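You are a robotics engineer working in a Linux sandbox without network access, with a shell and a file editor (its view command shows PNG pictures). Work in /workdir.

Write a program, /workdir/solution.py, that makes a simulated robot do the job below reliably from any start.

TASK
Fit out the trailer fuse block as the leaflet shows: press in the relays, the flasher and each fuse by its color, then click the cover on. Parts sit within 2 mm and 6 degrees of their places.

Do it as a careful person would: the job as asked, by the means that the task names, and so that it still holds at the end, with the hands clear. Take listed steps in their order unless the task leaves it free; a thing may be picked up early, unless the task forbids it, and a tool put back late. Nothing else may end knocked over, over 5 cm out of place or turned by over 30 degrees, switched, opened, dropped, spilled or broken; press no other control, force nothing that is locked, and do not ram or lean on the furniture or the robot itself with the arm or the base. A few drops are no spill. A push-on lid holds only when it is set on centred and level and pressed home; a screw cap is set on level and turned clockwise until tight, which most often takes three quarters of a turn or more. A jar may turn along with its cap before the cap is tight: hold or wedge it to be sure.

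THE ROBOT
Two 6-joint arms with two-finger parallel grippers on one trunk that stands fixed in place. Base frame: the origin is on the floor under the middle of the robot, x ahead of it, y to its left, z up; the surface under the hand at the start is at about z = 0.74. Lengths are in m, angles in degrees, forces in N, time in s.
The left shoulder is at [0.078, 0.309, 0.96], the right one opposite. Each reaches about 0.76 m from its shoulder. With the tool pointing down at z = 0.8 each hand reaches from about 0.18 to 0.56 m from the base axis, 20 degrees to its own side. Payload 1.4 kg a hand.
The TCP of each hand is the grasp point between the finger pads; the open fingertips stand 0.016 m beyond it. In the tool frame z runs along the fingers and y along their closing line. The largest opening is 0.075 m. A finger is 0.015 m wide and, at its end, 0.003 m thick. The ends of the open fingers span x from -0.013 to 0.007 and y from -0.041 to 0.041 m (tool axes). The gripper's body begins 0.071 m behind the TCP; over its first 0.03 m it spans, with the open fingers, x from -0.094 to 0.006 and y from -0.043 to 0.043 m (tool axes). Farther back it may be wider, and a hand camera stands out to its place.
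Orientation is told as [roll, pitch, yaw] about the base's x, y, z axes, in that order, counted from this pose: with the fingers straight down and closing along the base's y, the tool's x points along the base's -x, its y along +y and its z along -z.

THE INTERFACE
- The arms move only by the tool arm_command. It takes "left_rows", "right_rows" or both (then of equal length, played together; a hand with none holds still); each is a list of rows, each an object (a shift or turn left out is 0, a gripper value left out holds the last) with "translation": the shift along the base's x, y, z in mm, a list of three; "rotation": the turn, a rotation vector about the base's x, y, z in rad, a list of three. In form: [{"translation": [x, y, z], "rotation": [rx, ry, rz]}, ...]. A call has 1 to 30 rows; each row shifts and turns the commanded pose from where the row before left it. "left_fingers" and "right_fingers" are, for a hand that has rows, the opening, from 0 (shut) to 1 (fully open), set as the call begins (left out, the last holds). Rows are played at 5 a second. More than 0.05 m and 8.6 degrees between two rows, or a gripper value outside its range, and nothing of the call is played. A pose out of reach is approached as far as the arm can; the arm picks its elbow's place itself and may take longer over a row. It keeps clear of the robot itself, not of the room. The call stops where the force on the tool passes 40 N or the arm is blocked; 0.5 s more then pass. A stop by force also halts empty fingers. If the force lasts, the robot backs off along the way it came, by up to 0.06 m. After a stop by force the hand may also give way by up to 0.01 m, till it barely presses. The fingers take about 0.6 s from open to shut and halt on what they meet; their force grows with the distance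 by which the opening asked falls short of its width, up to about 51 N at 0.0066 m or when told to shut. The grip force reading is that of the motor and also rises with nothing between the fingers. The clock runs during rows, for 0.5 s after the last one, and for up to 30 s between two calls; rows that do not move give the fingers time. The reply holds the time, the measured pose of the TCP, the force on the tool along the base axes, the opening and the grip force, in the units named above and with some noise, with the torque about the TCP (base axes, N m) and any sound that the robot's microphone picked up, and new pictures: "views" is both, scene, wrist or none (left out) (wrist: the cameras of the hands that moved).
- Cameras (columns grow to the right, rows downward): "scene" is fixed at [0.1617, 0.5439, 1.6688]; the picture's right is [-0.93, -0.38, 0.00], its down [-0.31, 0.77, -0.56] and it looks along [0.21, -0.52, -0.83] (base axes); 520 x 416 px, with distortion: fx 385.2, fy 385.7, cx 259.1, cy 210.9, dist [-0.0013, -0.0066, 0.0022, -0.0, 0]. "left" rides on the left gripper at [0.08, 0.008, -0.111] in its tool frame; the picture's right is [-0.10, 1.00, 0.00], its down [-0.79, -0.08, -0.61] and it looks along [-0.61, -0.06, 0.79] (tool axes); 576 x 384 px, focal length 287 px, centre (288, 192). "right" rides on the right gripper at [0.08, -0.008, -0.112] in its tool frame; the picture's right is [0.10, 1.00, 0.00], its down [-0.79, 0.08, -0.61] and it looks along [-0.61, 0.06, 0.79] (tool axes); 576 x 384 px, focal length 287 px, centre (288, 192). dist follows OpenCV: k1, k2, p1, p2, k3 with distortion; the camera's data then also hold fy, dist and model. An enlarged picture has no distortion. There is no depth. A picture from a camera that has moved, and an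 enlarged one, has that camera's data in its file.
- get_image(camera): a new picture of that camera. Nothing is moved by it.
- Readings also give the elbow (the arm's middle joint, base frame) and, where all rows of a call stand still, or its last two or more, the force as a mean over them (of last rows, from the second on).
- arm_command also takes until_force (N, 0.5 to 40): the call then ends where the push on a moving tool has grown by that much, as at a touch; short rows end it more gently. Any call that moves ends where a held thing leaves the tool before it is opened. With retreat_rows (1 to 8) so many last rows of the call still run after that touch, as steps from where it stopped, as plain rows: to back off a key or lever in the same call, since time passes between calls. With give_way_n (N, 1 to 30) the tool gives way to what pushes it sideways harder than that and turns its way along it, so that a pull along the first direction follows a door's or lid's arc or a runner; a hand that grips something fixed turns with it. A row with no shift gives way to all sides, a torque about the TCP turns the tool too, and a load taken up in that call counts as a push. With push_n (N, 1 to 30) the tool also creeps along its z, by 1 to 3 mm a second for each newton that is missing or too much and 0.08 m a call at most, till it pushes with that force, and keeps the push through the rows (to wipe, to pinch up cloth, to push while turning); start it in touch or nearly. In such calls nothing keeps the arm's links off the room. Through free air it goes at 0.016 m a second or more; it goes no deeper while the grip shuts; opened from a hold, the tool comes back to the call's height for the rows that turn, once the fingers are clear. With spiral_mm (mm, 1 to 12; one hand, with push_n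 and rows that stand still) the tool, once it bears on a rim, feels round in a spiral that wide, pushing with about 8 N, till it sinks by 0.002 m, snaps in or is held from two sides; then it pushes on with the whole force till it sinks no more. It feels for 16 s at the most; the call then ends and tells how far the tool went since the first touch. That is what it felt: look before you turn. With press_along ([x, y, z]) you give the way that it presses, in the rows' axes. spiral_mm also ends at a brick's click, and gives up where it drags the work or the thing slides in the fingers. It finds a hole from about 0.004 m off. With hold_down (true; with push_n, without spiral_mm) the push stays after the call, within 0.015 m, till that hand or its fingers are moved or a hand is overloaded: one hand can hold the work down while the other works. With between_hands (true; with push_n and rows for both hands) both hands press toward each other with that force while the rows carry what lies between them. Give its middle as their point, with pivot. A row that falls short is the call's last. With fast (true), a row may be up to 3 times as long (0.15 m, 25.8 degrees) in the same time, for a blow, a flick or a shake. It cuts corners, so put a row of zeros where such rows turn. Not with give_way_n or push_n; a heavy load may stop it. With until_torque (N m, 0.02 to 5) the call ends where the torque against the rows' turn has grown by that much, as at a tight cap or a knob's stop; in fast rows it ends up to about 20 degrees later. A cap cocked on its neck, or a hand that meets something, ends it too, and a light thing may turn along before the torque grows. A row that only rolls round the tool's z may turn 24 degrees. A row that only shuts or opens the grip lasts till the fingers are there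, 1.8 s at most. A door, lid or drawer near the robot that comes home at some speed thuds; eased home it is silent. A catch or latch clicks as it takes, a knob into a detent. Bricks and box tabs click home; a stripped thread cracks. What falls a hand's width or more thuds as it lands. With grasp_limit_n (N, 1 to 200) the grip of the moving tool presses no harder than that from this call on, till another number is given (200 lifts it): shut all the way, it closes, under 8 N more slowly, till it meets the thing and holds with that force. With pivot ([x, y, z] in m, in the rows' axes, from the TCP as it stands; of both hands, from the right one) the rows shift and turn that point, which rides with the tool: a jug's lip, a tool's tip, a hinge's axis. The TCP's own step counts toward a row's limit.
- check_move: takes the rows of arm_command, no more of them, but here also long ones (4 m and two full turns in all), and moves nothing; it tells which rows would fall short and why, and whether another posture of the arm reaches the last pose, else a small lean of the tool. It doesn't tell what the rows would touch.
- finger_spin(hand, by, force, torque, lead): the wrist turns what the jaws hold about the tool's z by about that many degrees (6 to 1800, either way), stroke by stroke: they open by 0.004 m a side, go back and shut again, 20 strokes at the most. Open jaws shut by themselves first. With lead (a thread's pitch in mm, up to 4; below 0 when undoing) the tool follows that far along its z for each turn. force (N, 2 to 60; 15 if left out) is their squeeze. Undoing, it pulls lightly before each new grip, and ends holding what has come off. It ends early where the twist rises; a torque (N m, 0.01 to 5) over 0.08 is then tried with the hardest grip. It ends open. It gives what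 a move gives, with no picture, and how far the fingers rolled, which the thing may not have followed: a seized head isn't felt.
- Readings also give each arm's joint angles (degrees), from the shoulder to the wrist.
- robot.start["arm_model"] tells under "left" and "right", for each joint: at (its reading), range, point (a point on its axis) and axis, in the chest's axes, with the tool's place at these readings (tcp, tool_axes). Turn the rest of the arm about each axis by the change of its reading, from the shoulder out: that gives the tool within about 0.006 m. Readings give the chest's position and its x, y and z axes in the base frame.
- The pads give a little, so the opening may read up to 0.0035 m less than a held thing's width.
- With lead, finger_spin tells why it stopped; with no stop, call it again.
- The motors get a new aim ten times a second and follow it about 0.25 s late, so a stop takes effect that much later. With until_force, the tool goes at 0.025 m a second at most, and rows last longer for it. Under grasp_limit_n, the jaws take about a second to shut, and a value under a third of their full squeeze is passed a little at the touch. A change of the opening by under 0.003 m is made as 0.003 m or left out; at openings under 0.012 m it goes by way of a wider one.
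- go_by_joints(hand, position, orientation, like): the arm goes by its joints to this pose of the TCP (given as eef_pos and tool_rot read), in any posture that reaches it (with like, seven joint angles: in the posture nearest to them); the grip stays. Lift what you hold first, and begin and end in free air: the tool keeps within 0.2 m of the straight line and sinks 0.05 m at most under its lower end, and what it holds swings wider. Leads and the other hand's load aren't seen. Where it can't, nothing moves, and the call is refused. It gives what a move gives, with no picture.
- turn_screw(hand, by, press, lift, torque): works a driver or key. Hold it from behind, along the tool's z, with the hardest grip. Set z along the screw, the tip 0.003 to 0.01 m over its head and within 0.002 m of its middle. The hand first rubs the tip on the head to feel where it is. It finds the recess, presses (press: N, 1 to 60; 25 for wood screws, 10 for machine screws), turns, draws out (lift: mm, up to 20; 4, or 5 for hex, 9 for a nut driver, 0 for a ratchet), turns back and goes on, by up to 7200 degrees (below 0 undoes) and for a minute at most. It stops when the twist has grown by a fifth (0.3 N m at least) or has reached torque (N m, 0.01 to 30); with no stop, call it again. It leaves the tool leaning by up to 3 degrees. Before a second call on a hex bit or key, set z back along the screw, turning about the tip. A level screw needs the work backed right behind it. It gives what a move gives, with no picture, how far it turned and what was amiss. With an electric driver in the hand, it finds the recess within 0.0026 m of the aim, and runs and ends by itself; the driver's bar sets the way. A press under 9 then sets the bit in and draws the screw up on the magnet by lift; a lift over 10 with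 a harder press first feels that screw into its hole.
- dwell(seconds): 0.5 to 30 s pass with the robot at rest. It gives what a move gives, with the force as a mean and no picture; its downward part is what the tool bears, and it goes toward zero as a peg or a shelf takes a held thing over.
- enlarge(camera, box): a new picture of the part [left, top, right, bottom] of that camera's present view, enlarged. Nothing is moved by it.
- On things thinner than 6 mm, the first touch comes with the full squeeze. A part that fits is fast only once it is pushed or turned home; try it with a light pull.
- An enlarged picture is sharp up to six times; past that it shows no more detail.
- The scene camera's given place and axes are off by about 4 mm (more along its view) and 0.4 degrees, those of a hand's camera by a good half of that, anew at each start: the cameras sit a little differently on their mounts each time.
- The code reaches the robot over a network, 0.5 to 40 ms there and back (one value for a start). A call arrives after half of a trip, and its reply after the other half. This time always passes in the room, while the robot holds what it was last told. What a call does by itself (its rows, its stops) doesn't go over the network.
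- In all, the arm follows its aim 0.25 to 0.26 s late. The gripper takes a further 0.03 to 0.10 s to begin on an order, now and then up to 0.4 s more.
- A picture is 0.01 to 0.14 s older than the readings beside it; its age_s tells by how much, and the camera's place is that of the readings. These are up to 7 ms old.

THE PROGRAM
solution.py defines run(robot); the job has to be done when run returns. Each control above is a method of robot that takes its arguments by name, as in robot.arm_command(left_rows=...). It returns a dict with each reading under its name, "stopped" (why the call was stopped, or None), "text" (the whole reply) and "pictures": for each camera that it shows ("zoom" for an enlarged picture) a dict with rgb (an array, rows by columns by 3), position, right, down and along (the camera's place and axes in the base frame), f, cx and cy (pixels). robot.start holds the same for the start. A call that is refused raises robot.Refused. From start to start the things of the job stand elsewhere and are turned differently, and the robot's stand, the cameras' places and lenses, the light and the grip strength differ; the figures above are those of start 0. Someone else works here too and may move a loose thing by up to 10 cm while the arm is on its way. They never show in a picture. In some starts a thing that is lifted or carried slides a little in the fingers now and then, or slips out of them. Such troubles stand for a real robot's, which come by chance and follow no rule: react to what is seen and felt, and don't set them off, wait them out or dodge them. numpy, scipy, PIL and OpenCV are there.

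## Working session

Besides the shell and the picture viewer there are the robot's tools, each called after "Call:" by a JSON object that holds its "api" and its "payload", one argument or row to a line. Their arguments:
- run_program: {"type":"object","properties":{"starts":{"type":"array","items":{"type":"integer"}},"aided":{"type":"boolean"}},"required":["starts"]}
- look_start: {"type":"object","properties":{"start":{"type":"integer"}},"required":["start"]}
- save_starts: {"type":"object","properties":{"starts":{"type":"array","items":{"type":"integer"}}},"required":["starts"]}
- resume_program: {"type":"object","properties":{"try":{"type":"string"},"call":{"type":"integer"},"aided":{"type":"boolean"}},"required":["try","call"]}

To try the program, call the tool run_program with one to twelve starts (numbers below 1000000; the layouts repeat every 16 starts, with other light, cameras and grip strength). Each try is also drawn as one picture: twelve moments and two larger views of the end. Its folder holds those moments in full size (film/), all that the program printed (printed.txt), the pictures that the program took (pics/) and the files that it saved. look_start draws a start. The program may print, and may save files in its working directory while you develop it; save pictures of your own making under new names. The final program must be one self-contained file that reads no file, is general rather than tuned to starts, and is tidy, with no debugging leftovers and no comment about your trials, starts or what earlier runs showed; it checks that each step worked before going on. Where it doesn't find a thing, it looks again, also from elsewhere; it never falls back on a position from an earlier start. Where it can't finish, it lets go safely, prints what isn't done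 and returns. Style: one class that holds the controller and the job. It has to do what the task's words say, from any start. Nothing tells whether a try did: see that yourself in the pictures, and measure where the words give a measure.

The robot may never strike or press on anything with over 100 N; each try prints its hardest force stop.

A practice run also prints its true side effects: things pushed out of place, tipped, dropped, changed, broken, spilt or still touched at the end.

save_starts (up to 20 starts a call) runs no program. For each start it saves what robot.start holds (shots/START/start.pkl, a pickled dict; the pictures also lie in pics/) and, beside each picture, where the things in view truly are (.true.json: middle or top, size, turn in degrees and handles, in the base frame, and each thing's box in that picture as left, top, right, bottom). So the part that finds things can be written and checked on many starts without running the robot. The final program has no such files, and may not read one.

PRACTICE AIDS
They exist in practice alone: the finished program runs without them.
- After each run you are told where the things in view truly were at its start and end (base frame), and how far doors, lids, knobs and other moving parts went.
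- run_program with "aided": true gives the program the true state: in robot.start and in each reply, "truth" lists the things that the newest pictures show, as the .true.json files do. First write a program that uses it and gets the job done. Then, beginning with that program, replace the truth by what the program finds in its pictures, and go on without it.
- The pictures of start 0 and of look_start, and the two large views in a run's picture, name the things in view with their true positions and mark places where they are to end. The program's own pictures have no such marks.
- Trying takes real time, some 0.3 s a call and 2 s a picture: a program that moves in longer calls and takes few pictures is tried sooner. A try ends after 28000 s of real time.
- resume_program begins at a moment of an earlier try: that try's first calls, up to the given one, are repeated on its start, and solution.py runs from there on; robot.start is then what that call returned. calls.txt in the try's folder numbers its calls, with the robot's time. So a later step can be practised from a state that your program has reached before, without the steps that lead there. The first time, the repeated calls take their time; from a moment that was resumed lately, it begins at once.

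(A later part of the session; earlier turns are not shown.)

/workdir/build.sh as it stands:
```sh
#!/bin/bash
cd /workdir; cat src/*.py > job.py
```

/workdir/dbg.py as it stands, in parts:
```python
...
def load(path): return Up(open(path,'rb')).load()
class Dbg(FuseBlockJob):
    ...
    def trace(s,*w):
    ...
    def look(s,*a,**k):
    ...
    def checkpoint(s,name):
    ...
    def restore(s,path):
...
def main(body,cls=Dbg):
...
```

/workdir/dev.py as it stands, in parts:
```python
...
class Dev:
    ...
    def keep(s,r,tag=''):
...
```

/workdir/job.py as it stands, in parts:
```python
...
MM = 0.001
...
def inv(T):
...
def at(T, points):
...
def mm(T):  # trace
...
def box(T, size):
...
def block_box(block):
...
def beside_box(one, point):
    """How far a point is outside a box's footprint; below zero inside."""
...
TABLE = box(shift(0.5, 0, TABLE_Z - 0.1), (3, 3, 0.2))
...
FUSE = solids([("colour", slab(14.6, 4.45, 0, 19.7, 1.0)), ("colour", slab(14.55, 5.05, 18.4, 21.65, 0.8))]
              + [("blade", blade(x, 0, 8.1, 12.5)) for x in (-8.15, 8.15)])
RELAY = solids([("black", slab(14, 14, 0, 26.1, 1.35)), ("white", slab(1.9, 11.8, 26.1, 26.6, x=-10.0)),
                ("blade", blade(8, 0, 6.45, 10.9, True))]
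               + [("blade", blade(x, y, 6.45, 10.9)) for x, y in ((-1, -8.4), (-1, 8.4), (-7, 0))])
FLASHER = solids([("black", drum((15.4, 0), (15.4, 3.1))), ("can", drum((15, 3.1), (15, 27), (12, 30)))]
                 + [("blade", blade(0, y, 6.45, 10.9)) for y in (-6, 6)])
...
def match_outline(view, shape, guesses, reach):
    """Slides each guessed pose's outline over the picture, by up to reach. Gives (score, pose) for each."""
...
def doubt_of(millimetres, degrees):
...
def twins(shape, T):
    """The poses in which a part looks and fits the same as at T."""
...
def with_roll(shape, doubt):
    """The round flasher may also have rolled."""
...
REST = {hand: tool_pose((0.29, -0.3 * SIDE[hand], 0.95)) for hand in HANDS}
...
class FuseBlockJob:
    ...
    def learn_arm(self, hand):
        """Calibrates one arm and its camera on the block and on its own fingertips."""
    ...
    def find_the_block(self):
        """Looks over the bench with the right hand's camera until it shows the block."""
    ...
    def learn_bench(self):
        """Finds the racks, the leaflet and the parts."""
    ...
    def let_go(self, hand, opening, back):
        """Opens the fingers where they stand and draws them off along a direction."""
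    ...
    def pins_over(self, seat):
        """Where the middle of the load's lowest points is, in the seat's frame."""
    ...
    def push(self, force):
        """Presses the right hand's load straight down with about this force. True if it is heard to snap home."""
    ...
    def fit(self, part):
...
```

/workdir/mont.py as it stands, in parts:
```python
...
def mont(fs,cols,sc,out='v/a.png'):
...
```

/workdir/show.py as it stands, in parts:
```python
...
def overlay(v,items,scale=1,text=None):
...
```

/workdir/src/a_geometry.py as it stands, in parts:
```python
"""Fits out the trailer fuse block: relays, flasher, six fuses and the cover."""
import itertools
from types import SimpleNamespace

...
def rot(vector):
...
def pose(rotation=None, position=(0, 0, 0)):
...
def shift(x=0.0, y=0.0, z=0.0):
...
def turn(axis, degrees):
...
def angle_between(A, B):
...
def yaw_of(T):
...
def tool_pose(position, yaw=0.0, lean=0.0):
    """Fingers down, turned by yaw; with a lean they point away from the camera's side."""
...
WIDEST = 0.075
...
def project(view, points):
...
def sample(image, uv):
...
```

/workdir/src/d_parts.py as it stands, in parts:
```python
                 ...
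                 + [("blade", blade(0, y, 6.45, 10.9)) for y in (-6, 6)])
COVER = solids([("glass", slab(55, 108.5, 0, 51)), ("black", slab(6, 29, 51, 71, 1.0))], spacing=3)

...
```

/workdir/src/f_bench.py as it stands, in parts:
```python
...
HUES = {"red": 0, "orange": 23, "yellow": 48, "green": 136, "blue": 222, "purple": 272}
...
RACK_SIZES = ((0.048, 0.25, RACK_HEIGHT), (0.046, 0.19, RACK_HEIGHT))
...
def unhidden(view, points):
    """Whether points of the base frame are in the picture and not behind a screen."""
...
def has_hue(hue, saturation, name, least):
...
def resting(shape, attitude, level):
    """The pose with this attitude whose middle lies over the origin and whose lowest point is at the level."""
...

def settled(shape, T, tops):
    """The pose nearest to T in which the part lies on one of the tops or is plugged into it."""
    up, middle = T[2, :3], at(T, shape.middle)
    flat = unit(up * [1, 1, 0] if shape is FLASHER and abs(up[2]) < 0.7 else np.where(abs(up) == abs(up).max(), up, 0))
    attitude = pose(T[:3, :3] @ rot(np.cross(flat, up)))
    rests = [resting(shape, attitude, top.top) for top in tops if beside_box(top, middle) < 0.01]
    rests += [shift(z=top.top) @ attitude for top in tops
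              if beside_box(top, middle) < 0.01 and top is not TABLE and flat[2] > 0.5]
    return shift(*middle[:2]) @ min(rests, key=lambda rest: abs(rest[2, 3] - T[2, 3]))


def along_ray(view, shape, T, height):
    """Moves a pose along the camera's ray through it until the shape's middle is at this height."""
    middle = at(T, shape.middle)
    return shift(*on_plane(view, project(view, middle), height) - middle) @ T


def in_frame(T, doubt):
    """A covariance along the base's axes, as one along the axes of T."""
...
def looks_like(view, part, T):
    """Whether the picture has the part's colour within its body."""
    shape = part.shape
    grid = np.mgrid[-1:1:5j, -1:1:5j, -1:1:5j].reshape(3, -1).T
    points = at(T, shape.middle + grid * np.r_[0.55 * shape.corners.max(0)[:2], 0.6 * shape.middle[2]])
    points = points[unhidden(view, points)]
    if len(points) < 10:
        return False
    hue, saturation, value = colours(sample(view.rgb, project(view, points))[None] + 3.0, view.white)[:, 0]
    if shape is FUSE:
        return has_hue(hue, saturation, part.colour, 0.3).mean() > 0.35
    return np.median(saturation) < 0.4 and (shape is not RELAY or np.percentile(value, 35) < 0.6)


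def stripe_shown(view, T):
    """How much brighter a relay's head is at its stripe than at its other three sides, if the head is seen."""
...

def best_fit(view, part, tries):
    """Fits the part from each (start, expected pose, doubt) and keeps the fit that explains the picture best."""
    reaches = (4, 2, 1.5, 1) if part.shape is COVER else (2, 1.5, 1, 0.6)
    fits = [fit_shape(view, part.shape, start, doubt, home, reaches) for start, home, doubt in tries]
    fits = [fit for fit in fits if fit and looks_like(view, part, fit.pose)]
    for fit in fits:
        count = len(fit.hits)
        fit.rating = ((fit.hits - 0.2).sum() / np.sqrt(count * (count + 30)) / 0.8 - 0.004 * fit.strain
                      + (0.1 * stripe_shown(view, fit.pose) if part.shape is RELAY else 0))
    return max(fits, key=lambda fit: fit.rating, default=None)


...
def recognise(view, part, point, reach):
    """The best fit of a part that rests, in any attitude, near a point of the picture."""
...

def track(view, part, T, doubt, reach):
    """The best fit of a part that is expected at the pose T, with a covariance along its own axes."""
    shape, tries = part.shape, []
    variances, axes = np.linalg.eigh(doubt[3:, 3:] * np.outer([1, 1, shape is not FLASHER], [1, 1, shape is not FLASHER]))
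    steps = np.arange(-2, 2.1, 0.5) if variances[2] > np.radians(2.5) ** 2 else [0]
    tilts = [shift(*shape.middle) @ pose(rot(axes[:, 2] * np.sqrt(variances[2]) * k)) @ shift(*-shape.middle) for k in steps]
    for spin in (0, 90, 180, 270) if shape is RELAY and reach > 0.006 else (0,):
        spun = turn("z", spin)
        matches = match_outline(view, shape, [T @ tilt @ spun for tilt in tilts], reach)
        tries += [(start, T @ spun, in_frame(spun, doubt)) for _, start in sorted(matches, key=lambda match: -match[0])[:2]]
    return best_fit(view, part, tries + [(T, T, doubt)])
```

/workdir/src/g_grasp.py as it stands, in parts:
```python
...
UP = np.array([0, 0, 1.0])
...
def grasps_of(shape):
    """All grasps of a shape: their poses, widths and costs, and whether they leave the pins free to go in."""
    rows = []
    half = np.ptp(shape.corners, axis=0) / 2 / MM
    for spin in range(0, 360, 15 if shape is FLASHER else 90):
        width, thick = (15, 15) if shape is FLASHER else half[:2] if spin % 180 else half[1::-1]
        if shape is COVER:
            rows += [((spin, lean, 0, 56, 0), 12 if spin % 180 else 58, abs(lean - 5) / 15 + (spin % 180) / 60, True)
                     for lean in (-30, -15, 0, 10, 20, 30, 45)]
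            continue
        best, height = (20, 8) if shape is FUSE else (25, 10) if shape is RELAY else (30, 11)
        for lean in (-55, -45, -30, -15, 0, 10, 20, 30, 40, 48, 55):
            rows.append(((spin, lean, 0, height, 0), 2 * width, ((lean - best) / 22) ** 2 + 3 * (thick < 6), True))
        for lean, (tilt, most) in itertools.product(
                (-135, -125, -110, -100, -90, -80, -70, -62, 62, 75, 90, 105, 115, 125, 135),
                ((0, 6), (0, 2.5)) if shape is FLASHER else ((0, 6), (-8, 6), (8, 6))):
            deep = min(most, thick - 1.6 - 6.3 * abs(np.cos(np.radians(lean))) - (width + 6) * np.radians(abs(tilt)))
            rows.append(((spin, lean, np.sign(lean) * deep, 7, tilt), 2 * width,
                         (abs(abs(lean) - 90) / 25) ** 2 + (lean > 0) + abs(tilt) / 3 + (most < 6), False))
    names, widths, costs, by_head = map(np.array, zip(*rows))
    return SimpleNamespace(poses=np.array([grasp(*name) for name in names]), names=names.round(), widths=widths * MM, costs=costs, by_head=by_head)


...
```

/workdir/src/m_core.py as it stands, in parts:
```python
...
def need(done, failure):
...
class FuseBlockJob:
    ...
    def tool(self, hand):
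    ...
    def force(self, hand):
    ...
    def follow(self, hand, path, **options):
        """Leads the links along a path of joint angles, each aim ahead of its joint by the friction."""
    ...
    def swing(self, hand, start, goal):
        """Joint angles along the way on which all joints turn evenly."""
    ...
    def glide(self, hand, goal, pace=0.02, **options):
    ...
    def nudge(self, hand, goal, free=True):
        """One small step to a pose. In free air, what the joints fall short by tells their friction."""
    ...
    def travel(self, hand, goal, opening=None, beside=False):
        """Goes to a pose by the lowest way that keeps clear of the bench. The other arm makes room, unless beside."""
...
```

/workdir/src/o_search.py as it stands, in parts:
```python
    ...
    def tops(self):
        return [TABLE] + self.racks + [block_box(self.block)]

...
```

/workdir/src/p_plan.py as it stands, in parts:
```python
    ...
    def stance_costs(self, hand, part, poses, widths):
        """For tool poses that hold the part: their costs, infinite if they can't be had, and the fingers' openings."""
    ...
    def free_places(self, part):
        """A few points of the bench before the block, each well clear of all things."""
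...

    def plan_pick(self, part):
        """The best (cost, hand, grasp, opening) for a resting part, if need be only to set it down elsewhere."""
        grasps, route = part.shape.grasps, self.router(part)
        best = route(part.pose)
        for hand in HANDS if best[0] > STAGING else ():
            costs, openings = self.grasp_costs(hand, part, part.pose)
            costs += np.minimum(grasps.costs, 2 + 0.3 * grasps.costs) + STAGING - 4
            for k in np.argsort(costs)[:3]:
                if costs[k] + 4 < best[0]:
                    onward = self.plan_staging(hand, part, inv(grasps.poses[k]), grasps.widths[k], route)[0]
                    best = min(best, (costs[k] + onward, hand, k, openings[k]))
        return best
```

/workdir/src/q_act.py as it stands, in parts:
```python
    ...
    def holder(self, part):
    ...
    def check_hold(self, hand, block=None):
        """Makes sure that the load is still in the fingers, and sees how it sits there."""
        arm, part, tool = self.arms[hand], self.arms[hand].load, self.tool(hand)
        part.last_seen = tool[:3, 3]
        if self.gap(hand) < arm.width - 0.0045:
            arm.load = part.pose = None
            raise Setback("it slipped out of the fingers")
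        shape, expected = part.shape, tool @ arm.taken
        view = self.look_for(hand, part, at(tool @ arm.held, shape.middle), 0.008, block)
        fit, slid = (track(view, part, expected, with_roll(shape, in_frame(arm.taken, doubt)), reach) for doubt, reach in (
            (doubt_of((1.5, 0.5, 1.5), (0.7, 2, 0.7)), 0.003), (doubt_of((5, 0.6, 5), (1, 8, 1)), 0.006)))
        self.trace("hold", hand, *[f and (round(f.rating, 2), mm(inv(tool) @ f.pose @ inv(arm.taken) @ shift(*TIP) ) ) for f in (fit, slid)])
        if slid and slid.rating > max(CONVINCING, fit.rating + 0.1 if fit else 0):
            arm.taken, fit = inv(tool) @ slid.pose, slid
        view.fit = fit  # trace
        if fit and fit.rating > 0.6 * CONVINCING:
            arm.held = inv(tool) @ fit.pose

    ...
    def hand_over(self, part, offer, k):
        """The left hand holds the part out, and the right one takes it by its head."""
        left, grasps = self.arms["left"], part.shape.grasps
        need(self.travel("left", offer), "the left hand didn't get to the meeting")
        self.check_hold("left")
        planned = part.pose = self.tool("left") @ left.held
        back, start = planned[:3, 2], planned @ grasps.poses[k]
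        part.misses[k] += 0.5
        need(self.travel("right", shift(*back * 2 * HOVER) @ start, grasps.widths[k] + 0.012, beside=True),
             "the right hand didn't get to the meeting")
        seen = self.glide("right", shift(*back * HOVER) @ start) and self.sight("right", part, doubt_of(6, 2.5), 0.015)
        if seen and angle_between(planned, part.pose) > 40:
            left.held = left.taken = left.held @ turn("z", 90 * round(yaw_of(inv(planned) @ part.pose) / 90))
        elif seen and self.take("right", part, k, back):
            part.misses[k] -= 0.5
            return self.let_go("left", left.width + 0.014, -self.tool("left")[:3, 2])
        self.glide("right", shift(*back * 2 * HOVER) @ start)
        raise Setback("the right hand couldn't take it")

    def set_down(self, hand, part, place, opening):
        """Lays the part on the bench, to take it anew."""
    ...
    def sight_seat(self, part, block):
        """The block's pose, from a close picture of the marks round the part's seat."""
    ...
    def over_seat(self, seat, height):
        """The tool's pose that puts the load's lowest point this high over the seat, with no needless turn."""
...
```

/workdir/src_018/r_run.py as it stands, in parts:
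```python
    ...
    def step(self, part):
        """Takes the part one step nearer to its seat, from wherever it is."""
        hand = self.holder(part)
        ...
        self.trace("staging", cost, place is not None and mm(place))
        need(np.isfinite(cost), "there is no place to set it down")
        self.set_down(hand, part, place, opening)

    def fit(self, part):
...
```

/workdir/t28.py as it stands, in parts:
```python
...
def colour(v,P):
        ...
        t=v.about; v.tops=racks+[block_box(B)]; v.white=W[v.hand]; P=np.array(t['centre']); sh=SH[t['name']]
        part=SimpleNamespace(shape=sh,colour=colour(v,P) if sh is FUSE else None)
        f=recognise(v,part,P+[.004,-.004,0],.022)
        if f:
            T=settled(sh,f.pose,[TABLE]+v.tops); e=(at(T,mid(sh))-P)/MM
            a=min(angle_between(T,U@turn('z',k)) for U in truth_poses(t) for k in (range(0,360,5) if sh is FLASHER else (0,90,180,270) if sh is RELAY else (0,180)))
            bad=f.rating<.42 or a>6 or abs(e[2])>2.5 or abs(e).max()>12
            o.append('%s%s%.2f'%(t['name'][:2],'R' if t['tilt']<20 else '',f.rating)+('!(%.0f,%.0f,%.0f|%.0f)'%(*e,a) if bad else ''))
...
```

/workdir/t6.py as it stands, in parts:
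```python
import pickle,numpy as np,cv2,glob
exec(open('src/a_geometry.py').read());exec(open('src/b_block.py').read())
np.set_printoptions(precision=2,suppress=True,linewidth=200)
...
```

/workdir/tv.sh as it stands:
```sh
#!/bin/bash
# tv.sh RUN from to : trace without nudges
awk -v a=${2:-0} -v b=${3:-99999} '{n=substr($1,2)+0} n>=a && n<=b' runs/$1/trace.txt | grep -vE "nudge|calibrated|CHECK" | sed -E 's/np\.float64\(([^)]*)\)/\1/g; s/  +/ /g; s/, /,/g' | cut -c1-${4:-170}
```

```bash
cd /workdir; python3 - <<'E'
def sub(path, old, new, count=1):
    s=open(path).read(); assert s.count(old)>=1, (path, old[:60]); open(path,'w').write(s.replace(old,new,count))
sub('src/f_bench.py','''    if shape is FUSE:
        return has_hue(hue, saturation, part.colour, 0.3).mean() > 0.35
''','''    if shape is FUSE:
        lit = np.angle(((saturation * value) ** 3 * np.exp(1j * np.radians(hue))).sum(), deg=True)
        view.lit = lit, np.median(saturation), np.percentile(saturation, 65)  # trace
        return (part.colour == min(HUES, key=lambda name: abs((lit - HUES[name] + 180) % 360 - 180))
                and np.percentile(saturation, 65) > (0.58 if part.colour == "orange" else 0.35))
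''')
sub('src/f_bench.py','''def best_fit(view''','''def base_shown(view, T):
    """How much darker a flasher is round its base than round its head."""
    angle = np.arctan2(*at(inv(T), view.camera[:3, 3])[1::-1]) + np.linspace(-1, 1, 15)
    rings = [at(T, np.c_[r * np.cos(angle), r * np.sin(angle), 0 * angle + z] * MM) for r, z in ((15.4, 1.3), (14, 28))]
    shown = unhidden(view, rings[0]) & unhidden(view, rings[1])
    base, head = (sample(view.rgb, project(view, ring)).mean(1) + 10 for ring in rings)
    return float(np.clip(np.median(np.log(head / base)[shown]), -1, 1)) if shown.sum() > 3 else 0.0


def best_fit(view''')
sub('src/f_bench.py','''        fit.rating = ((fit.hits - 0.2).sum() / np.sqrt(count * (count + 30)) / 0.8 - 0.004 * fit.strain
                      + (0.1 * stripe_shown(view, fit.pose) if part.shape is RELAY else 0))
''','''        marks = stripe_shown if part.shape is RELAY else base_shown if part.shape is FLASHER else None
        fit.rating = ((fit.hits - 0.2).sum() / np.sqrt(count * (count + 30)) / 0.8 - 0.004 * fit.strain
                      + (0.1 * marks(view, fit.pose) if marks else 0))
''')
sub('src/f_bench.py','''    rests = [resting(shape, attitude, top.top) for top in tops if beside_box(top, middle) < 0.01]
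    rests += [shift(z=top.top) @ attitude for top in tops
              if beside_box(top, middle) < 0.01 and top is not TABLE and flat[2] > 0.5]
''','''    under = [top for top in tops + [TABLE] if may_carry(top, middle, tops)] or [TABLE]
    rests = [resting(shape, attitude, top.top) for top in under]
    rests += [shift(z=top.top) @ attitude for top in under if top is not TABLE and flat[2] > 0.5]
''')
sub('src/f_bench.py','''def settled(shape''','''def may_carry(top, point, tops):
    """Whether a point lies over this top and over none of the others, as far as their places are known."""
    return all(beside_box(one, point) * (1 if one is top else -1) < 0.01 for one in tops)


def settled(shape''')
sub('src/f_bench.py','''            middle = at(T, shape.middle)
            if all(beside_box(one, middle) * (1 if one is top else -1) < 0.01 for one in view.tops):
''','''            if may_carry(top, at(T, shape.middle), view.tops):
''')
sub('src/f_bench.py','''    for spin in (0, 90, 180, 270) if shape is RELAY and reach > 0.006 else (0,):
''','''    spins = (0, 90, 180, 270) if shape is RELAY else range(-75, 91, 15) if shape is FLASHER else (0,)
    for spin in spins if reach > 0.006 else (0,):
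''')
sub('src/o_search.py','return [TABLE] + self.racks + [block_box(self.block)]','return self.racks + [block_box(self.block)]')
sub('t28.py','[TABLE]+v.tops','v.tops')
sub('t28.py','''        part=SimpleNamespace(shape=sh,colour=colour(v,P) if sh is FUSE else None)
        f=recognise(v,part,P+[.004,-.004,0],.022)
''','''        if sh is RELAY: continue
        part=SimpleNamespace(shape=sh,colour=None)
        import job; keep=job.looks_like
        if sh is FUSE: job.looks_like=lambda *a: True
        f=recognise(v,part,P+[.004,-.004,0],.022); job.looks_like=keep
        if sh is FUSE: part.colour='red'; keep(v,part,f.pose); print('HUE %.0f %.2f %.2f %s'%(v.lit[0]%360,*v.lit[1:],t['tilt']<20))
''')
sub('t28.py','bad=f.rating<.42 or a>6 ','bad=f.rating<.42 or sh is FLASHER or a>6 ')
E
./build.sh; (python3 t28.py 0 6 > /tmp/o1; cp v/a.png v/b.png) & python3 t28.py 6 12 > /tmp/o2; wait; cat /tmp/o1 /tmp/o2 | grep -v HUE; cat /tmp/o1 /tmp/o2 | grep HUE | sort -k2 -n | awk '{printf "%s/%s%s ",$2,$4,($5=="True"?"R":"")}'
```

```text
32 ma0.72 maR0.70 ma0.75 ma0.79 maR0.60 ma0.80 fl0.82!(1,1,0|87)
33 fl0.61!(-5,-1,0|81) ma0.65 ma0.70 ma0.72 ma0.77 ma0.78 maR0.40!(-3,-1,-1|2)
34 ma0.72 ma0.72 ma0.64 ma0.67 ma0.67 ma0.64 fl0.69!(-4,12,0|76)
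35 ma0.72 ma0.71 ma0.83 maR0.44 ma0.76 ma0.64 fl0.54!(-5,-3,0|76)
36 ma0.77 ma0.72 ma0.76 ma0.73 ma0.63 ma0.62 fl0.57!(-3,5,0|90)
37 ma0.74 maR0.71 ma0.78 ma0.61 ma0.78 fl0.63!(1,0,0|82) ma0.67
38 ma0.62 ma0.61 ma0.79 ma0.80 ma0.69 ma0.66 fl0.58!(-3,4,0|79)
39 ma0.73 ma0.70 fl0.63!(4,-4,0|81) ma0.76 ma0.74 ma0.50 ma0.78 ma0.68
41 ma0.72 fl0.76!(-1,1,0|87) ma0.76 maR0.55 ma0.67 ma0.73 ma0.42
44 maR0.61 ma0.68 ma0.64 fl0.55!(1,1,0|87) ma0.54 ma0.65 ma0.66
46 maR0.68 ma0.78 ma0.79 ma0.82 maR0.75 fl0.83!(2,-3,0|88) ma0.69 ma0.39!(-8,5,1|3)
47 ma0.74 fl0.73!(3,-5,0|87) ma0.70 ma0.67 ma0.80 ma0.72 ma0.66
0/0.72 0/0.73 0/0.79 1/0.72R 1/0.75 1/0.76 1/0.76 1/0.77 1/0.78R 19/0.69 20/0.80 20/0.82 21/0.75 21/0.82 21/0.82R 22/0.73 22/0.83 23/0.75 23/0.83 23/0.86 25/0.79 25/0.80 43/0.78R 43/0.88R 44/0.75 45/0.71R 45/0.81 45/0.86 45/0.87 46/0.84 46/0.86 46/0.84 46/0.91 50/0.70 132/0.62 133/0.62 134/0.64 134/0.66 134/0.63 134/0.64 134/0.68 134/0.66 135/0.59 135/0.61 135/0.66 135/0.67 222/0.67 223/0.69 223/0.73 223/0.74 223/0.76 223/0.75 224/0.70 224/0.71 224/0.74 225/0.62 225/0.70 226/0.66 277/0.49R 277/0.57 277/0.56 277/0.58 278/0.61 278/0.62 278/0.63 278/0.64 279/0.62 280/0.59 283/0.54R 283/0.58R 359/0.67 359/0.67 360/0.75 360/0.78 
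```

```bash
cd /workdir; sed -i 's/HUES = .*/HUES = {"red": 0, "orange": 22, "yellow": 45, "green": 134, "blue": 223, "purple": 276}/; /view.lit = /d' src/f_bench.py; ./build.sh; python3 - <<'E'
from dbg import *
from show import overlay,mont
ims=[]
for d in ('35','37'):
    d='runs/017_start'+d
    V=pickle.load(open(d+'/views.pkl','rb')); B=pickle.load(open(d+'/state_end.pkl','rb'))['block']
    v=[v for v in V if hasattr(v,'about') and 'can' in v.about['name']][0]
    v.tops=[box(B@shift(x,y,-.028),sz) for (x,y),sz in zip(((-.135,.24),(-.015,.266)),RACK_SIZES)]+[block_box(B)]; v.white=np.full(3,150.)
    part=SimpleNamespace(shape=FLASHER,colour=None)
    f=recognise(v,part,np.array(v.about['centre']),.022)
    g=track(v,part,f.pose,with_roll(FLASHER,in_frame(f.pose,doubt_of(3,3))),.008)
    ims+=[overlay(v,[(FLASHER,f.pose)],1,'%.2f'%f.rating),overlay(v,[(FLASHER,g.pose)],1,'%.2f'%g.rating)]
    print([round(track(v,part,f.pose@turn('z',a),with_roll(FLASHER,in_frame(f.pose,doubt_of(3,3))),.003).rating,2) for a in range(0,180,15)])
mont(ims,2,.9)
E
```

```text
[np.float64(0.53), np.float64(0.51), np.float64(0.54), np.float64(0.66), np.float64(0.66), np.float64(0.62), np.float64(0.52), np.float64(0.52), np.float64(0.59), np.float64(0.6), np.float64(0.59), np.float64(0.45)]
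[np.float64(0.63), np.float64(0.62), np.float64(0.62), np.float64(0.61), np.float64(0.6), np.float64(0.61), np.float64(0.62), np.float64(0.61), np.float64(0.62), np.float64(0.61), np.float64(0.61), np.float64(0.62)]
```

View /workdir/v/a.png

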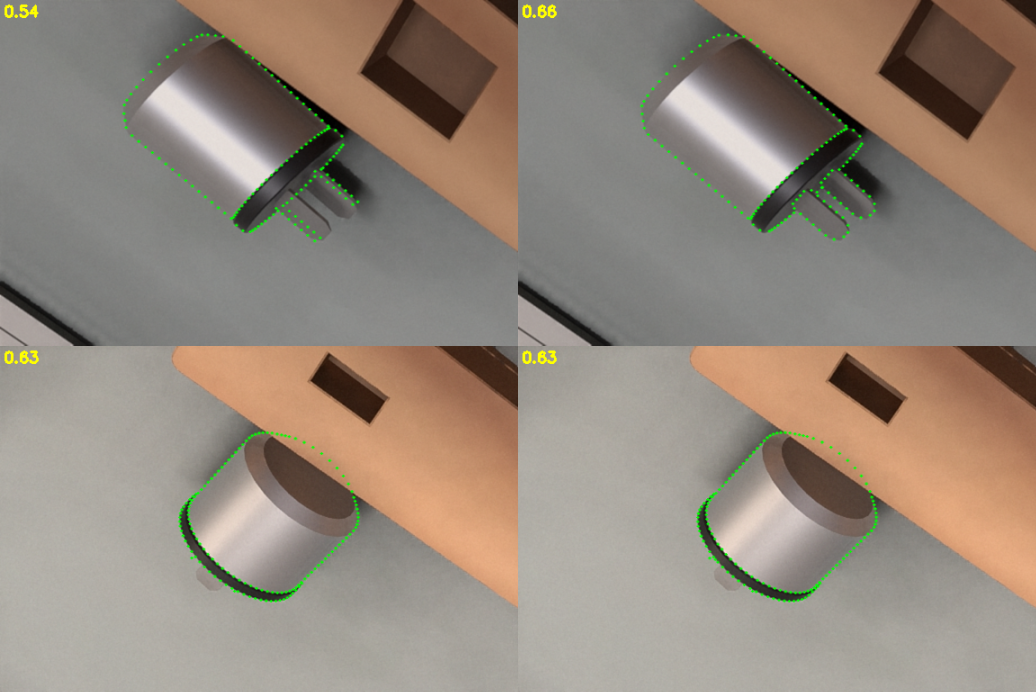

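```bash
cd /workdir; python3 - <<'E'
def sub(path, old, new, count=1):
    s=open(path).read(); assert s.count(old)>=1, (path, old[:60]); open(path,'w').write(s.replace(old,new,count))
s=open('src/f_bench.py').read()
a=s.index('def track')
s=s[:a]+'''def track(view, part, T, doubt, reach):
    """The best fit of a part that is expected at the pose T, with a covariance along its own axes.

    With a wide reach, the part may also prove to be spun about its axis."""
    shape = part.shape
    variances, axes = np.linalg.eigh(doubt[3:, 3:] * np.outer(*[[1, 1, shape is not FLASHER]] * 2))
    steps = np.arange(-2, 2.1, 0.5) if variances[2] > np.radians(2.5) ** 2 else [0]
    tilts = [shift(*shape.middle) @ pose(rot(axes[:, 2] * np.sqrt(variances[2]) * k)) @ shift(*-shape.middle) for k in steps]
    matches = sorted(match_outline(view, shape, [T @ tilt for tilt in tilts], reach), key=lambda match: -match[0])
    starts = [start for _, start in matches[:2]]
    fit = best_fit(view, part, [(start, T, doubt) for start in starts + [T]])
    angles = (90, 180, 270) if shape is RELAY else [*range(-75, -10, 15), *range(15, 91, 15)] if shape is FLASHER else ()
    spins = [turn("z", angle) for angle in angles if reach > 0.006]
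    spun = best_fit(view, part, [((fit.pose if fit else starts[0]) @ spin, T @ spin, in_frame(spin, doubt)) for spin in spins])
    return spun if spun and (not fit or spun.rating > fit.rating + 0.04) else fit
'''
open('src/f_bench.py','w').write(s)
sub('src/q_act.py','(doubt_of((5, 0.6, 5), (1, 8, 1)), 0.006)))','(doubt_of((5, 0.6, 5), (1, 8, 1)), 0.007)))')
sub('src/q_act.py','fit.rating + 0.1 if fit else 0','fit.rating + 0.08 if fit else 0')
sub('src/q_act.py','''        if seen and angle_between(planned, part.pose) > 40:
            left.held = left.taken = left.held @ turn("z", 90 * round(yaw_of(inv(planned) @ part.pose) / 90))
''','''        spin = yaw_of(inv(planned) @ part.pose)
        if seen and abs(spin) > 12:
            left.held = left.taken = left.held @ turn("z", spin if part.shape is FLASHER else 90 * round(spin / 90))
''')
open('src/r_run.py','a').write('''
    def get_ready(self):
        """Finds the block, calibrates both arms on it and surveys the bench."""
        self.follow("left", self.swing("left", self.tool("left"), REST["left"]), opening=WIDEST)
        if not self.find_the_block():
            raise LookupError("the fuse block is nowhere to be seen")
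        for hand in ("right", "left"):
            if not self.learn_arm(hand):
                raise LookupError(f"the {hand} hand's camera doesn't show the block well enough")
        self.learn_bench()

    def clear_hands(self):
        """Lays down what a hand still holds, and takes both hands off the bench."""
        for hand, arm in self.arms.items():
            if arm.load:
                with contextlib.suppress(Setback):
                    self.set_down(hand, arm.load, *self.plan_laying(hand, arm.load))
            if self.block is not None:
                self.travel(hand, REST[hand])

    def run(self):
        try:
            self.get_ready()
            for part in self.parts:
                self.fit(part)
        except (LookupError, self.robot.Refused) as failure:
            print(f"Stopped: {failure}.")
        self.clear_hands()
        missing = [part.name for part in self.parts if not part.seated]
        print(f"Not fitted: {', '.join(missing)}." if missing else "All parts are pressed in and the cover is on.")
''')
sub('src/a_geometry.py','import itertools\n','import contextlib\nimport itertools\n')
sub('src/p_plan.py','''    def plan_pick''','''    def plan_laying(self, hand, part):
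        """A free place where the hand can let go of the part just over the bench, however it then comes to lie."""
        arm = self.arms[hand]
        rests = [resting(part.shape, tool_pose((0, 0, 0), yaw, lean) @ pose(arm.held[:3, :3]), 0)
                 for yaw in range(0, 360, 30) for lean in (0, 20, 40)]
        places = np.array([shift(*point) @ rest for point in self.free_places(part) for rest in rests]).reshape(-1, 4, 4)
        costs, openings = self.stance_costs(hand, part, shift(z=2 * MM) @ places @ inv(arm.held),
                                            np.full(len(places), arm.width))
        need(np.isfinite(costs).any(), "there is no place to set it down")
        return places[costs.argmin()], openings[costs.argmin()]

    def plan_pick''')
sub('src/r_run.py','''        need(np.isfinite(cost), "there is no place to set it down")
        self.set_down(hand, part, place, opening)
''','''        self.set_down(hand, part, *((place, opening) if np.isfinite(cost) else self.plan_laying(hand, part)))
''')
E
./build.sh; cat > solution.py <<'E'
import sys; sys.path.insert(0,'/workdir')
from dbg import *
def body(j):
    j.get_ready(); j.checkpoint('bench')
    print([p.name for p in j.parts if p.pose is None])
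    p=j.parts[-1]
    for k in range(4):
        try: j.step(p)
        except Setback as e: print(p.name,e); j.trace('SETBACK',p.name,e)
        j.checkpoint(f'c_{k}')
        if j.holder(p)=='right': break
    arm=j.arms['right']; j.check_hold('right')
    spins = np.array(twins(p.shape, np.eye(4)))
    costs, openings = j.stance_costs('right', p, j.block @ p.seat @ spins @ inv(arm.held), np.full(2, arm.width))
    j.trace(costs); spin=spins[costs.argmin()]
    block=j.block
    j.travel("right", j.over_seat(block @ spin, 0.035)); j.checkpoint('over')
    for h in (.035,.02,.01):
        j.glide('right',j.over_seat(block @ spin, h))
        try: block=j.sight_seat(p,block)
        except Setback as e: j.trace(e)
        j.check_hold('right',block); j.look('right'); j.robot.get_image(camera='scene')
run=main(body)
E
python3 -c "import solution"
```

```text
(no output)
```

Call:
{"api": "run_program", "payload": {
  "starts": [52,53,57,63],
  "aided": true
}}

```text
start 52: the program ran to its end; ended at 129 s after 121 calls; force stops 0; side effects: fuse cover is still touched; picture: runs/019_start52/film.png
truly, at the start (base frame, m): maxi fuse middle [0.373, 0.107, 0.744], turned -95.0 degrees; maxi fuse middle [0.238, 0.266, 0.744], turned -180.0 degrees; maxi fuse middle [0.255, 0.054, 0.744], turned -159.0 degrees; maxi fuse middle [0.26, 0.118, 0.744], turned -106.0 degrees; maxi fuse middle [0.373, 0.22, 0.744], turned 110.0 degrees; maxi fuse middle [0.314, -0.063, 0.744], turned -28.0 degrees; cube relay middle [0.547, 0.243, 0.754], turned 91.0 degrees; cube relay middle [0.513, 0.177, 0.754], turned -100.0 degrees; flasher can middle [0.507, 0.09, 0.755], turned 75.0 degrees; fuse cover middle [0.392, -0.409, 0.776], turned -113.0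 degrees; fuse leaflet middle [0.681, 0.178, 0.873], turned -89.0 degrees
truly, at the end (base frame, m): maxi fuse middle [0.373, 0.107, 0.744], turned -95.0 degrees; maxi fuse middle [0.238, 0.266, 0.744], turned -180.0 degrees; maxi fuse middle [0.255, 0.054, 0.744], turned -159.0 degrees; maxi fuse middle [0.26, 0.118, 0.744], turned -106.0 degrees; maxi fuse middle [0.373, 0.22, 0.744], turned 110.0 degrees; maxi fuse middle [0.314, -0.063, 0.744], turned -28.0 degrees; cube relay middle [0.547, 0.243, 0.754], turned 91.0 degrees; cube relay middle [0.513, 0.177, 0.754], turned -100.0 degrees; flasher can middle [0.507, 0.09, 0.755], turned 75.0 degrees; fuse cover middle [0.444, -0.08, 0.814], turned -90.0 degrees; motor leaflet middle [0.666, -0.3, 0.873], turned 90.0 degrees; fuse leaflet middle [0.681, 0.178, 0.873], turned -89.0 degrees
[]
real 194 s

start 53: the program ran to its end; ended at 207 s after 165 calls; force stops 0; side effects: none; picture: runs/019_start53/film.png
truly, at the start (base frame, m): maxi fuse middle [0.289, 0.106, 0.744], turned 0.0 degrees; maxi fuse middle [0.365, 0.227, 0.744], turned -142.0 degrees; maxi fuse middle [0.384, -0.112, 0.744], turned 73.0 degrees; maxi fuse middle [0.428, 0.125, 0.744], turned -14.0 degrees; maxi fuse middle [0.305, 0.205, 0.744], turned -102.0 degrees; maxi fuse middle [0.383, 0.005, 0.763], turned -85.0 degrees; cube relay middle [0.469, 0.228, 0.754], turned -165.0 degrees; cube relay middle [0.584, 0.11, 0.754], turned -156.0 degrees; flasher can middle [0.533, 0.024, 0.755], turned -105.0 degrees; fuse cover middle [0.422, -0.45, 0.776], turned -18.0 degrees
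truly, at the end (base frame, m): maxi fuse middle [0.289, 0.106, 0.744], turned 0.0 degrees; maxi fuse middle [0.365, 0.227, 0.744], turned -142.0 degrees; maxi fuse middle [0.384, -0.112, 0.744], turned 73.0 degrees; maxi fuse middle [0.428, 0.125, 0.744], turned -14.0 degrees; maxi fuse middle [0.305, 0.205, 0.744], turned -102.0 degrees; maxi fuse middle [0.383, 0.005, 0.763], turned -85.0 degrees; cube relay middle [0.469, 0.228, 0.754], turned -165.0 degrees; cube relay middle [0.584, 0.11, 0.754], turned -156.0 degrees; flasher can middle [0.533, 0.024, 0.755], turned -105.0 degrees; fuse cover middle [0.422, -0.45, 0.776], turned -18.0 degrees; fuse leaflet middle [0.76, 0.043, 0.873], turned -90.0 degrees; motor leaflet middle [0.716, -0.4, 0.873], turned 90.0 degrees; air nipple middle [0.92, 0.185, 0.769], turned 90.0 degrees
['flasher']
cover the grasp missed
cover the grasp missed
cover the grasp missed
cover the grasp missed
Traceback (most recent call last):
  File "/workdir/dbg.py", line 48, in run
    try: body(j)
         ~~~~^^^
  File "solution.py", line 12, in body
    arm=j.arms['right']; j.check_hold('right')
                         ~~~~~~~~~~~~^^^^^^^^^
  File "/workdir/job.py", line 1673, in check_hold
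    part.last_seen = tool[:3, 3]
    ^^^^^^^^^^^^^^
AttributeError: 'NoneType' object has no attribute 'last_seen' and no __dict__ for setting new attributes
real 272 s

start 57: the program ran to its end; ended at 171 s after 153 calls; force stops 0; side effects: none; picture: runs/019_start57/film.png
truly, at the start (base frame, m): maxi fuse middle [0.527, -0.13, 0.744], turned 175.0 degrees; maxi fuse middle [0.536, 0.107, 0.744], turned 149.0 degrees; maxi fuse middle [0.465, -0.135, 0.763], turned -90.0 degrees; maxi fuse middle [0.384, -0.008, 0.744], turned 159.0 degrees; maxi fuse middle [0.525, 0.039, 0.744], turned 79.0 degrees; maxi fuse middle [0.403, -0.213, 0.744], turned -63.0 degrees; cube relay middle [0.585, 0.047, 0.765], turned -90.0 degrees; cube relay middle [0.585, -0.015, 0.765], turned -90.0 degrees; flasher can middle [0.422, -0.314, 0.755], turned -129.0 degrees; fuse cover middle [0.541, -0.548, 0.776], turned 42.0 degrees
truly, at the end (base frame, m): maxi fuse middle [0.527, -0.13, 0.744], turned 175.0 degrees; maxi fuse middle [0.536, 0.107, 0.744], turned 149.0 degrees; maxi fuse middle [0.465, -0.135, 0.763], turned -90.0 degrees; maxi fuse middle [0.384, -0.008, 0.744], turned 159.0 degrees; maxi fuse middle [0.525, 0.039, 0.744], turned 79.0 degrees; maxi fuse middle [0.403, -0.213, 0.744], turned -63.0 degrees; cube relay middle [0.585, 0.047, 0.765], turned -90.0 degrees; cube relay middle [0.585, -0.015, 0.765], turned -90.0 degrees; flasher can middle [0.422, -0.314, 0.755], turned -129.0 degrees; fuse cover middle [0.543, -0.546, 0.776], turned 43.0 degrees; motor leaflet middle [0.816, -0.5, 0.873], turned 90.0 degrees
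['red fuse']
cover the grasp missed
cover the grasp missed
cover the grasp missed
cover the grasp missed
Traceback (most recent call last):
  File "/workdir/dbg.py", line 48, in run
    try: body(j)
         ~~~~^^^
  File "solution.py", line 12, in body
    arm=j.arms['right']; j.check_hold('right')
                         ~~~~~~~~~~~~^^^^^^^^^
  File "/workdir/job.py", line 1673, in check_hold
    part.last_seen = tool[:3, 3]
    ^^^^^^^^^^^^^^
AttributeError: 'NoneType' object has no attribute 'last_seen' and no __dict__ for setting new attributes
real 229 s

start 63: the program ran to its end; ended at 165 s after 145 calls; force stops 0; side effects: none; picture: runs/019_start63/film.png
truly, at the start (base frame, m): maxi fuse middle [0.387, -0.044, 0.744], turned 60.0 degrees; maxi fuse middle [0.412, 0.079, 0.744], turned -82.0 degrees; maxi fuse middle [0.406, -0.218, 0.744], turned -45.0 degrees; maxi fuse middle [0.516, -0.024, 0.744], turned 94.0 degrees; maxi fuse middle [0.506, 0.133, 0.744], turned 178.0 degrees; maxi fuse middle [0.512, -0.133, 0.744], turned 62.0 degrees; cube relay middle [0.555, 0.157, 0.754], turned 95.0 degrees; cube relay middle [0.585, 0.035, 0.765], turned -90.0 degrees; flasher can middle [0.475, -0.208, 0.755], turned -124.0 degrees; fuse cover middle [0.544, -0.516, 0.776], turned 154.0 degrees
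truly, at the end (base frame, m): maxi fuse middle [0.387, -0.044, 0.744], turned 60.0 degrees; maxi fuse middle [0.412, 0.079, 0.744], turned -82.0 degrees; maxi fuse middle [0.406, -0.218, 0.744], turned -45.0 degrees; maxi fuse middle [0.516, -0.024, 0.744], turned 94.0 degrees; maxi fuse middle [0.506, 0.133, 0.744], turned 178.0 degrees; maxi fuse middle [0.512, -0.133, 0.744], turned 62.0 degrees; cube relay middle [0.555, 0.157, 0.754], turned 95.0 degrees; cube relay middle [0.585, 0.035, 0.765], turned -90.0 degrees; flasher can middle [0.475, -0.208, 0.755], turned -124.0 degrees; fuse cover middle [0.544, -0.517, 0.776], turned 154.0 degrees; fuse leaflet middle [0.853, -0.009, 0.873], turned -87.0 degrees; motor leaflet middle [0.816, -0.45, 0.873], turned 90.0 degrees
[]
cover the grasp missed
cover the grasp missed
cover the grasp missed
cover the grasp missed
Traceback (most recent call last):
  File "/workdir/dbg.py", line 48, in run
    try: body(j)
         ~~~~^^^
  File "solution.py", line 12, in body
    arm=j.arms['right']; j.check_hold('right')
                         ~~~~~~~~~~~~^^^^^^^^^
  File "/workdir/job.py", line 1673, in check_hold
    part.last_seen = tool[:3, 3]
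    ^^^^^^^^^^^^^^
AttributeError: 'NoneType' object has no attribute 'last_seen' and no __dict__ for setting new attributes
real 223 s
```

```bash
cd /workdir; ./tv.sh 019_start52 104 200 150; for s in 53 57 63; do echo == $s; ./tv.sh 019_start$s 100 200 130 | grep -vE "approach|identify|travel"| head -14; done; python3 ov.py 019_start52 3 0.7 all 100 200
```

```text
#104 t118.1 hold right (0.45,[0.6,-0.6,15.5,-0.2,-0.3,0.1]) (0.45,[0.6,-0.6,15.4,-0.2,-0.3,0.1])
#104 t118.1 [ inf 0.2315]
#104 t118.1 travel right [ 0.443 -0.077 0.882] ways 3 rows 13 spare 0.012 -0.009 True
#104 t118.1 travel left [0.24 0.46 0.96] ways 1 rows 15 spare 0.018 0.022 True
#108 t125.8 seat 3 164 117 267 [0.4,-1.4,1.0,-0.0,0.1,0.1]
#109 t125.8 hold right (0.54,[1.0,-0.5,15.5,-0.1,-0.6,0.3]) (0.55,[1.0,-0.5,15.5,-0.1,-0.6,0.3])
#113 t127.2 seat 1 225 128 308 [-0.2,0.8,-1.1,0.2,-0.1,0.1]
#114 t127.2 hold right (0.45,[-0.1,-0.3,15.8,0.0,-0.2,0.4]) (0.45,[-0.1,-0.3,15.8,0.0,-0.2,0.4])
#118 t128.2 seat 1 254 143 308 [0.4,0.4,1.4,-0.0,-0.2,-0.1]
#119 t128.2 hold right (0.39,[0.9,-0.5,15.5,-0.3,-1.0,0.0]) (0.39,[0.9,-0.6,15.5,-0.3,-0.9,-0.0])
== 53
#117 t150.5 plan cover 0.8 right 17 [180 10 0 56 0] 0.07200000000000001
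#119 t156.1 sight cover right (0.6,[-4.9,2.5,0.7,-0.7,-0.1,0.1])
#119 t156.1 fresh (0.6,[-4.9,2.5,0.7,-0.7,-0.1,0.1])
#121 t157.2 sight cover right (0.61,[1.1,-0.3,-1.9,0.0,-0.2,0.2])
#126 t161.3 shut right 0.0597 off [0.3,-0.1,-0.4,0.0,0.1,-0.0]
#129 t164.3 SETBACK cover the grasp missed
#129 t164.3 plan cover 0.8 right 3 [ 0 10 0 56 0] 0.07200000000000001
#131 t170.1 sight cover right (0.55,[3.9,0.5,-1.2,0.4,0.5,0.1])
#131 t170.1 fresh (0.55,[3.9,0.5,-1.2,0.5,0.5,0.1])
#133 t171.4 sight cover right (0.53,[-0.7,-0.3,0.1,-0.4,0.1,-0.5])
#138 t175.6 shut right 0.0597 off [0.2,0.2,-0.0,0.0,-0.1,-0.0]
#141 t178.6 SETBACK cover the grasp missed
#141 t178.6 plan cover 1.4 right 18 [180 20 0 56 0] 0.07200000000000001
#143 t184.2 sight cover right (0.64,[-3.2,-2.3,0.5,-0.9,0.0,0.1])
== 57
#104 t128.2 plan cover 1.9 right 19 [180 30 0 56 0] 0.07200000000000001
#106 t132.3 sight cover right (0.64,[1.3,-1.8,-0.8,0.5,-0.0,0.7])
#106 t132.3 fresh (0.65,[1.3,-1.8,-0.8,0.4,-0.0,0.7])
#108 t133.6 sight cover right (0.57,[-1.1,2.8,0.4,-0.1,0.2,-0.3])
#114 t138.6 shut right 0.0597 off [-0.7,-0.6,-0.8,0.2,0.1,-0.0]
#117 t141.6 SETBACK cover the grasp missed
#117 t141.6 plan cover 2.8 right 20 [180 45 0 56 0] 0.07200000000000001
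#119 t142.8 sight cover right (0.55,[-1.2,-1.1,2.4,0.4,0.7,-0.0])
#119 t142.8 fresh (0.49,[-0.5,-1.6,0.9,-0.4,0.8,-0.3])
#121 t143.9 sight cover right (0.59,[1.0,0.7,-2.6,0.1,-0.5,-0.1])
#126 t148.2 shut right 0.0597 off [1.1,-1.4,0.8,0.2,0.2,-0.1]
#129 t151.3 SETBACK cover the grasp missed
#129 t151.3 plan cover 3.9 right 19 [180 30 0 56 0] 0.07200000000000001
#131 t152.6 sight cover right (0.66,[-0.6,-0.5,-0.1,0.4,0.0,-0.0])
== 63
#100 t127.1 sight cover right (0.72,[-2.8,-0.2,-0.1,0.1,-0.1,-0.3])
#105 t131.4 shut right 0.0136 off [0.7,-0.1,0.5,-0.0,0.2,-0.0]
#108 t134.4 SETBACK cover the grasp missed
#108 t134.4 plan cover 11.0 right 27 [270 45 0 56 0] 0.026000000000000002
#110 t135.6 sight cover right (0.64,[-0.8,-2.0,0.7,-0.1,0.4,-0.1])
#110 t135.6 fresh (0.64,[-0.8,-1.9,0.7,-0.1,0.4,-0.1])
#112 t136.7 sight cover right (0.63,[0.1,1.9,-0.0,-0.0,-0.3,-0.0])
#117 t141.0 shut right 0.0136 off [-0.2,0.4,0.0,-0.1,-0.2,0.0]
#120 t144.0 SETBACK cover the grasp missed
#120 t144.0 plan cover 10.8 right 25 [270 20 0 56 0] 0.026000000000000002
#122 t146.3 sight cover right (0.73,[-0.5,-0.2,-1.6,0.0,-0.1,0.1])
#122 t146.3 fresh (0.73,[-0.5,-0.2,-1.6,0.0,-0.1,0.1])
#124 t147.6 sight cover right (0.7,[-0.2,-0.1,-0.2,0.1,-0.0,-0.1])
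#129 t151.8 shut right 0.0136 off [-2.0,-0.1,-0.8,0.0,-0.2,-0.2]
10
```

View /workdir/v/a.png

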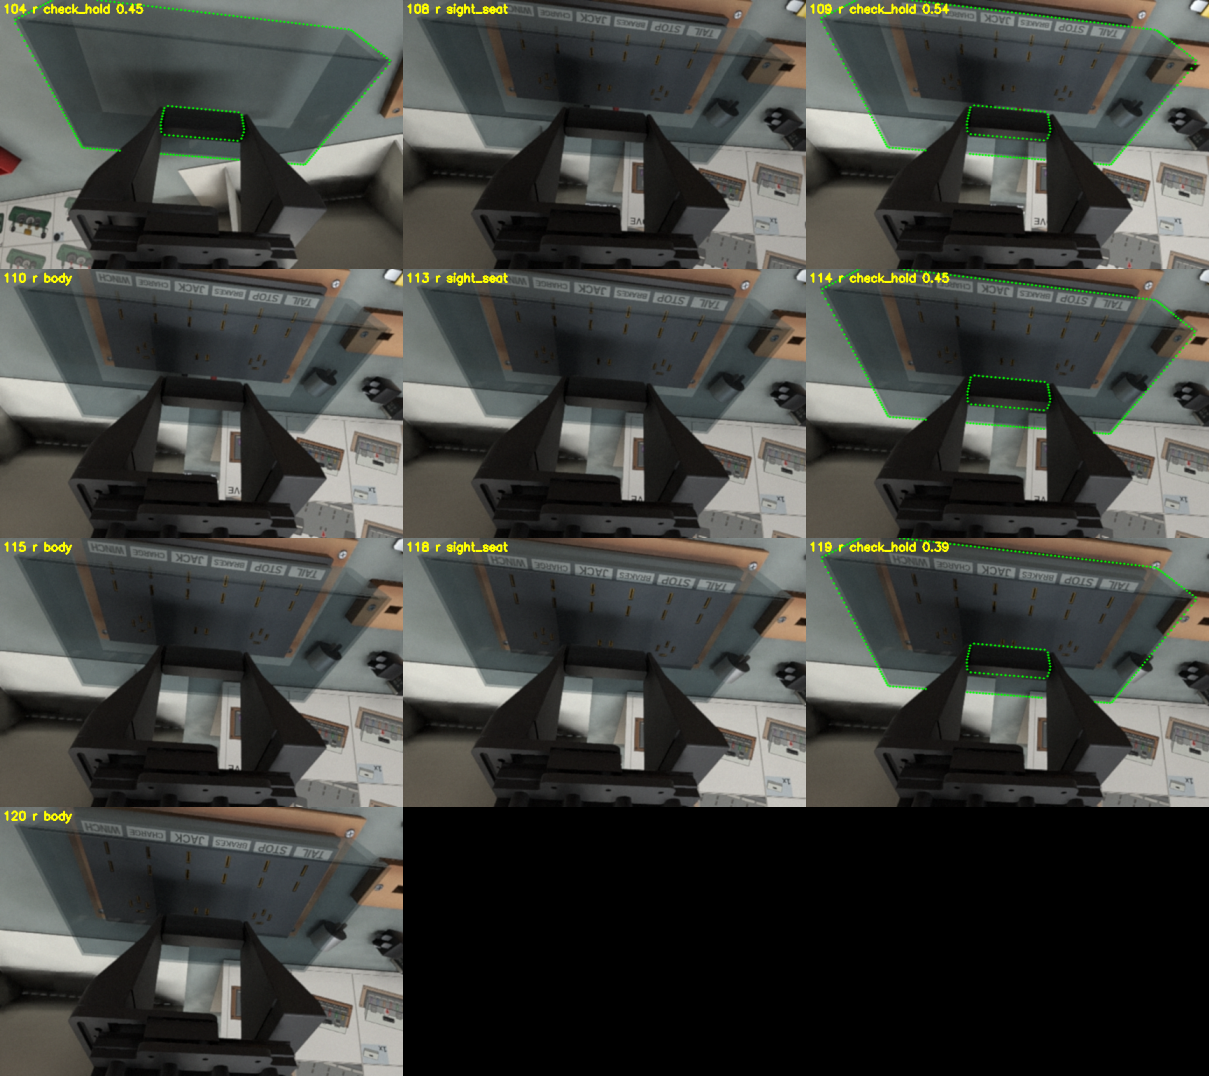

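```bash
cd /workdir; sed -i 's/slab(6, 29, 51, 71, 1.0)/slab(7, 30, 51, 71.5, 1.0)/' src/d_parts.py; sed -i 's/12 if spin % 180 else 58/14 if spin % 180 else 60/' src/g_grasp.py; ./build.sh; grep CHECK runs/019_start52/trace.txt; cat > solution.py <<'E'
import sys; sys.path.insert(0,'/workdir')
from dbg import *
def tru(j):
    t=[t for t in j.truth if 'cover' in t['name']]
    return t and (t[0]['centre'],t[0]['yaw'],t[0]['tilt'])
def body(j):
    j.restore('/workdir/runs/019_start52/state_over.pkl')
    p=j.parts[-1]; arm=j.arms['right']; spin=turn('z',180); block=j.block
    for h in (.035,.02,.014,.009,.005,.002,-.001,-.004,-.007,-.01):
        j.nudge('right',j.over_seat(block @ spin, h),free=h>.003)
        block=j.sight_seat(p,block)
        j.check_hold('right',block); j.trace('H',h,(j.pins_over(block@spin)/MM).round(1),mm(inv(block@spin)@j.tool('right')@arm.held)[3:],tru(j),j.force('right'))
    for f in (4,8,12,16,20,24,28):
        s=j.push(f)
        block=j.sight_seat(p,block)
        j.check_hold('right',block); j.trace('F',f,(j.pins_over(block@spin)/MM).round(1),tru(j))
        if s: break
    j.let_go('right',.075,UP); j.look('right'); j.trace(tru(j))
run=main(body)
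E
```

```text
#91 t106.8 CHECKPOINT bench
#103 t118.1 CHECKPOINT c_0
#106 t125.0 CHECKPOINT over
```

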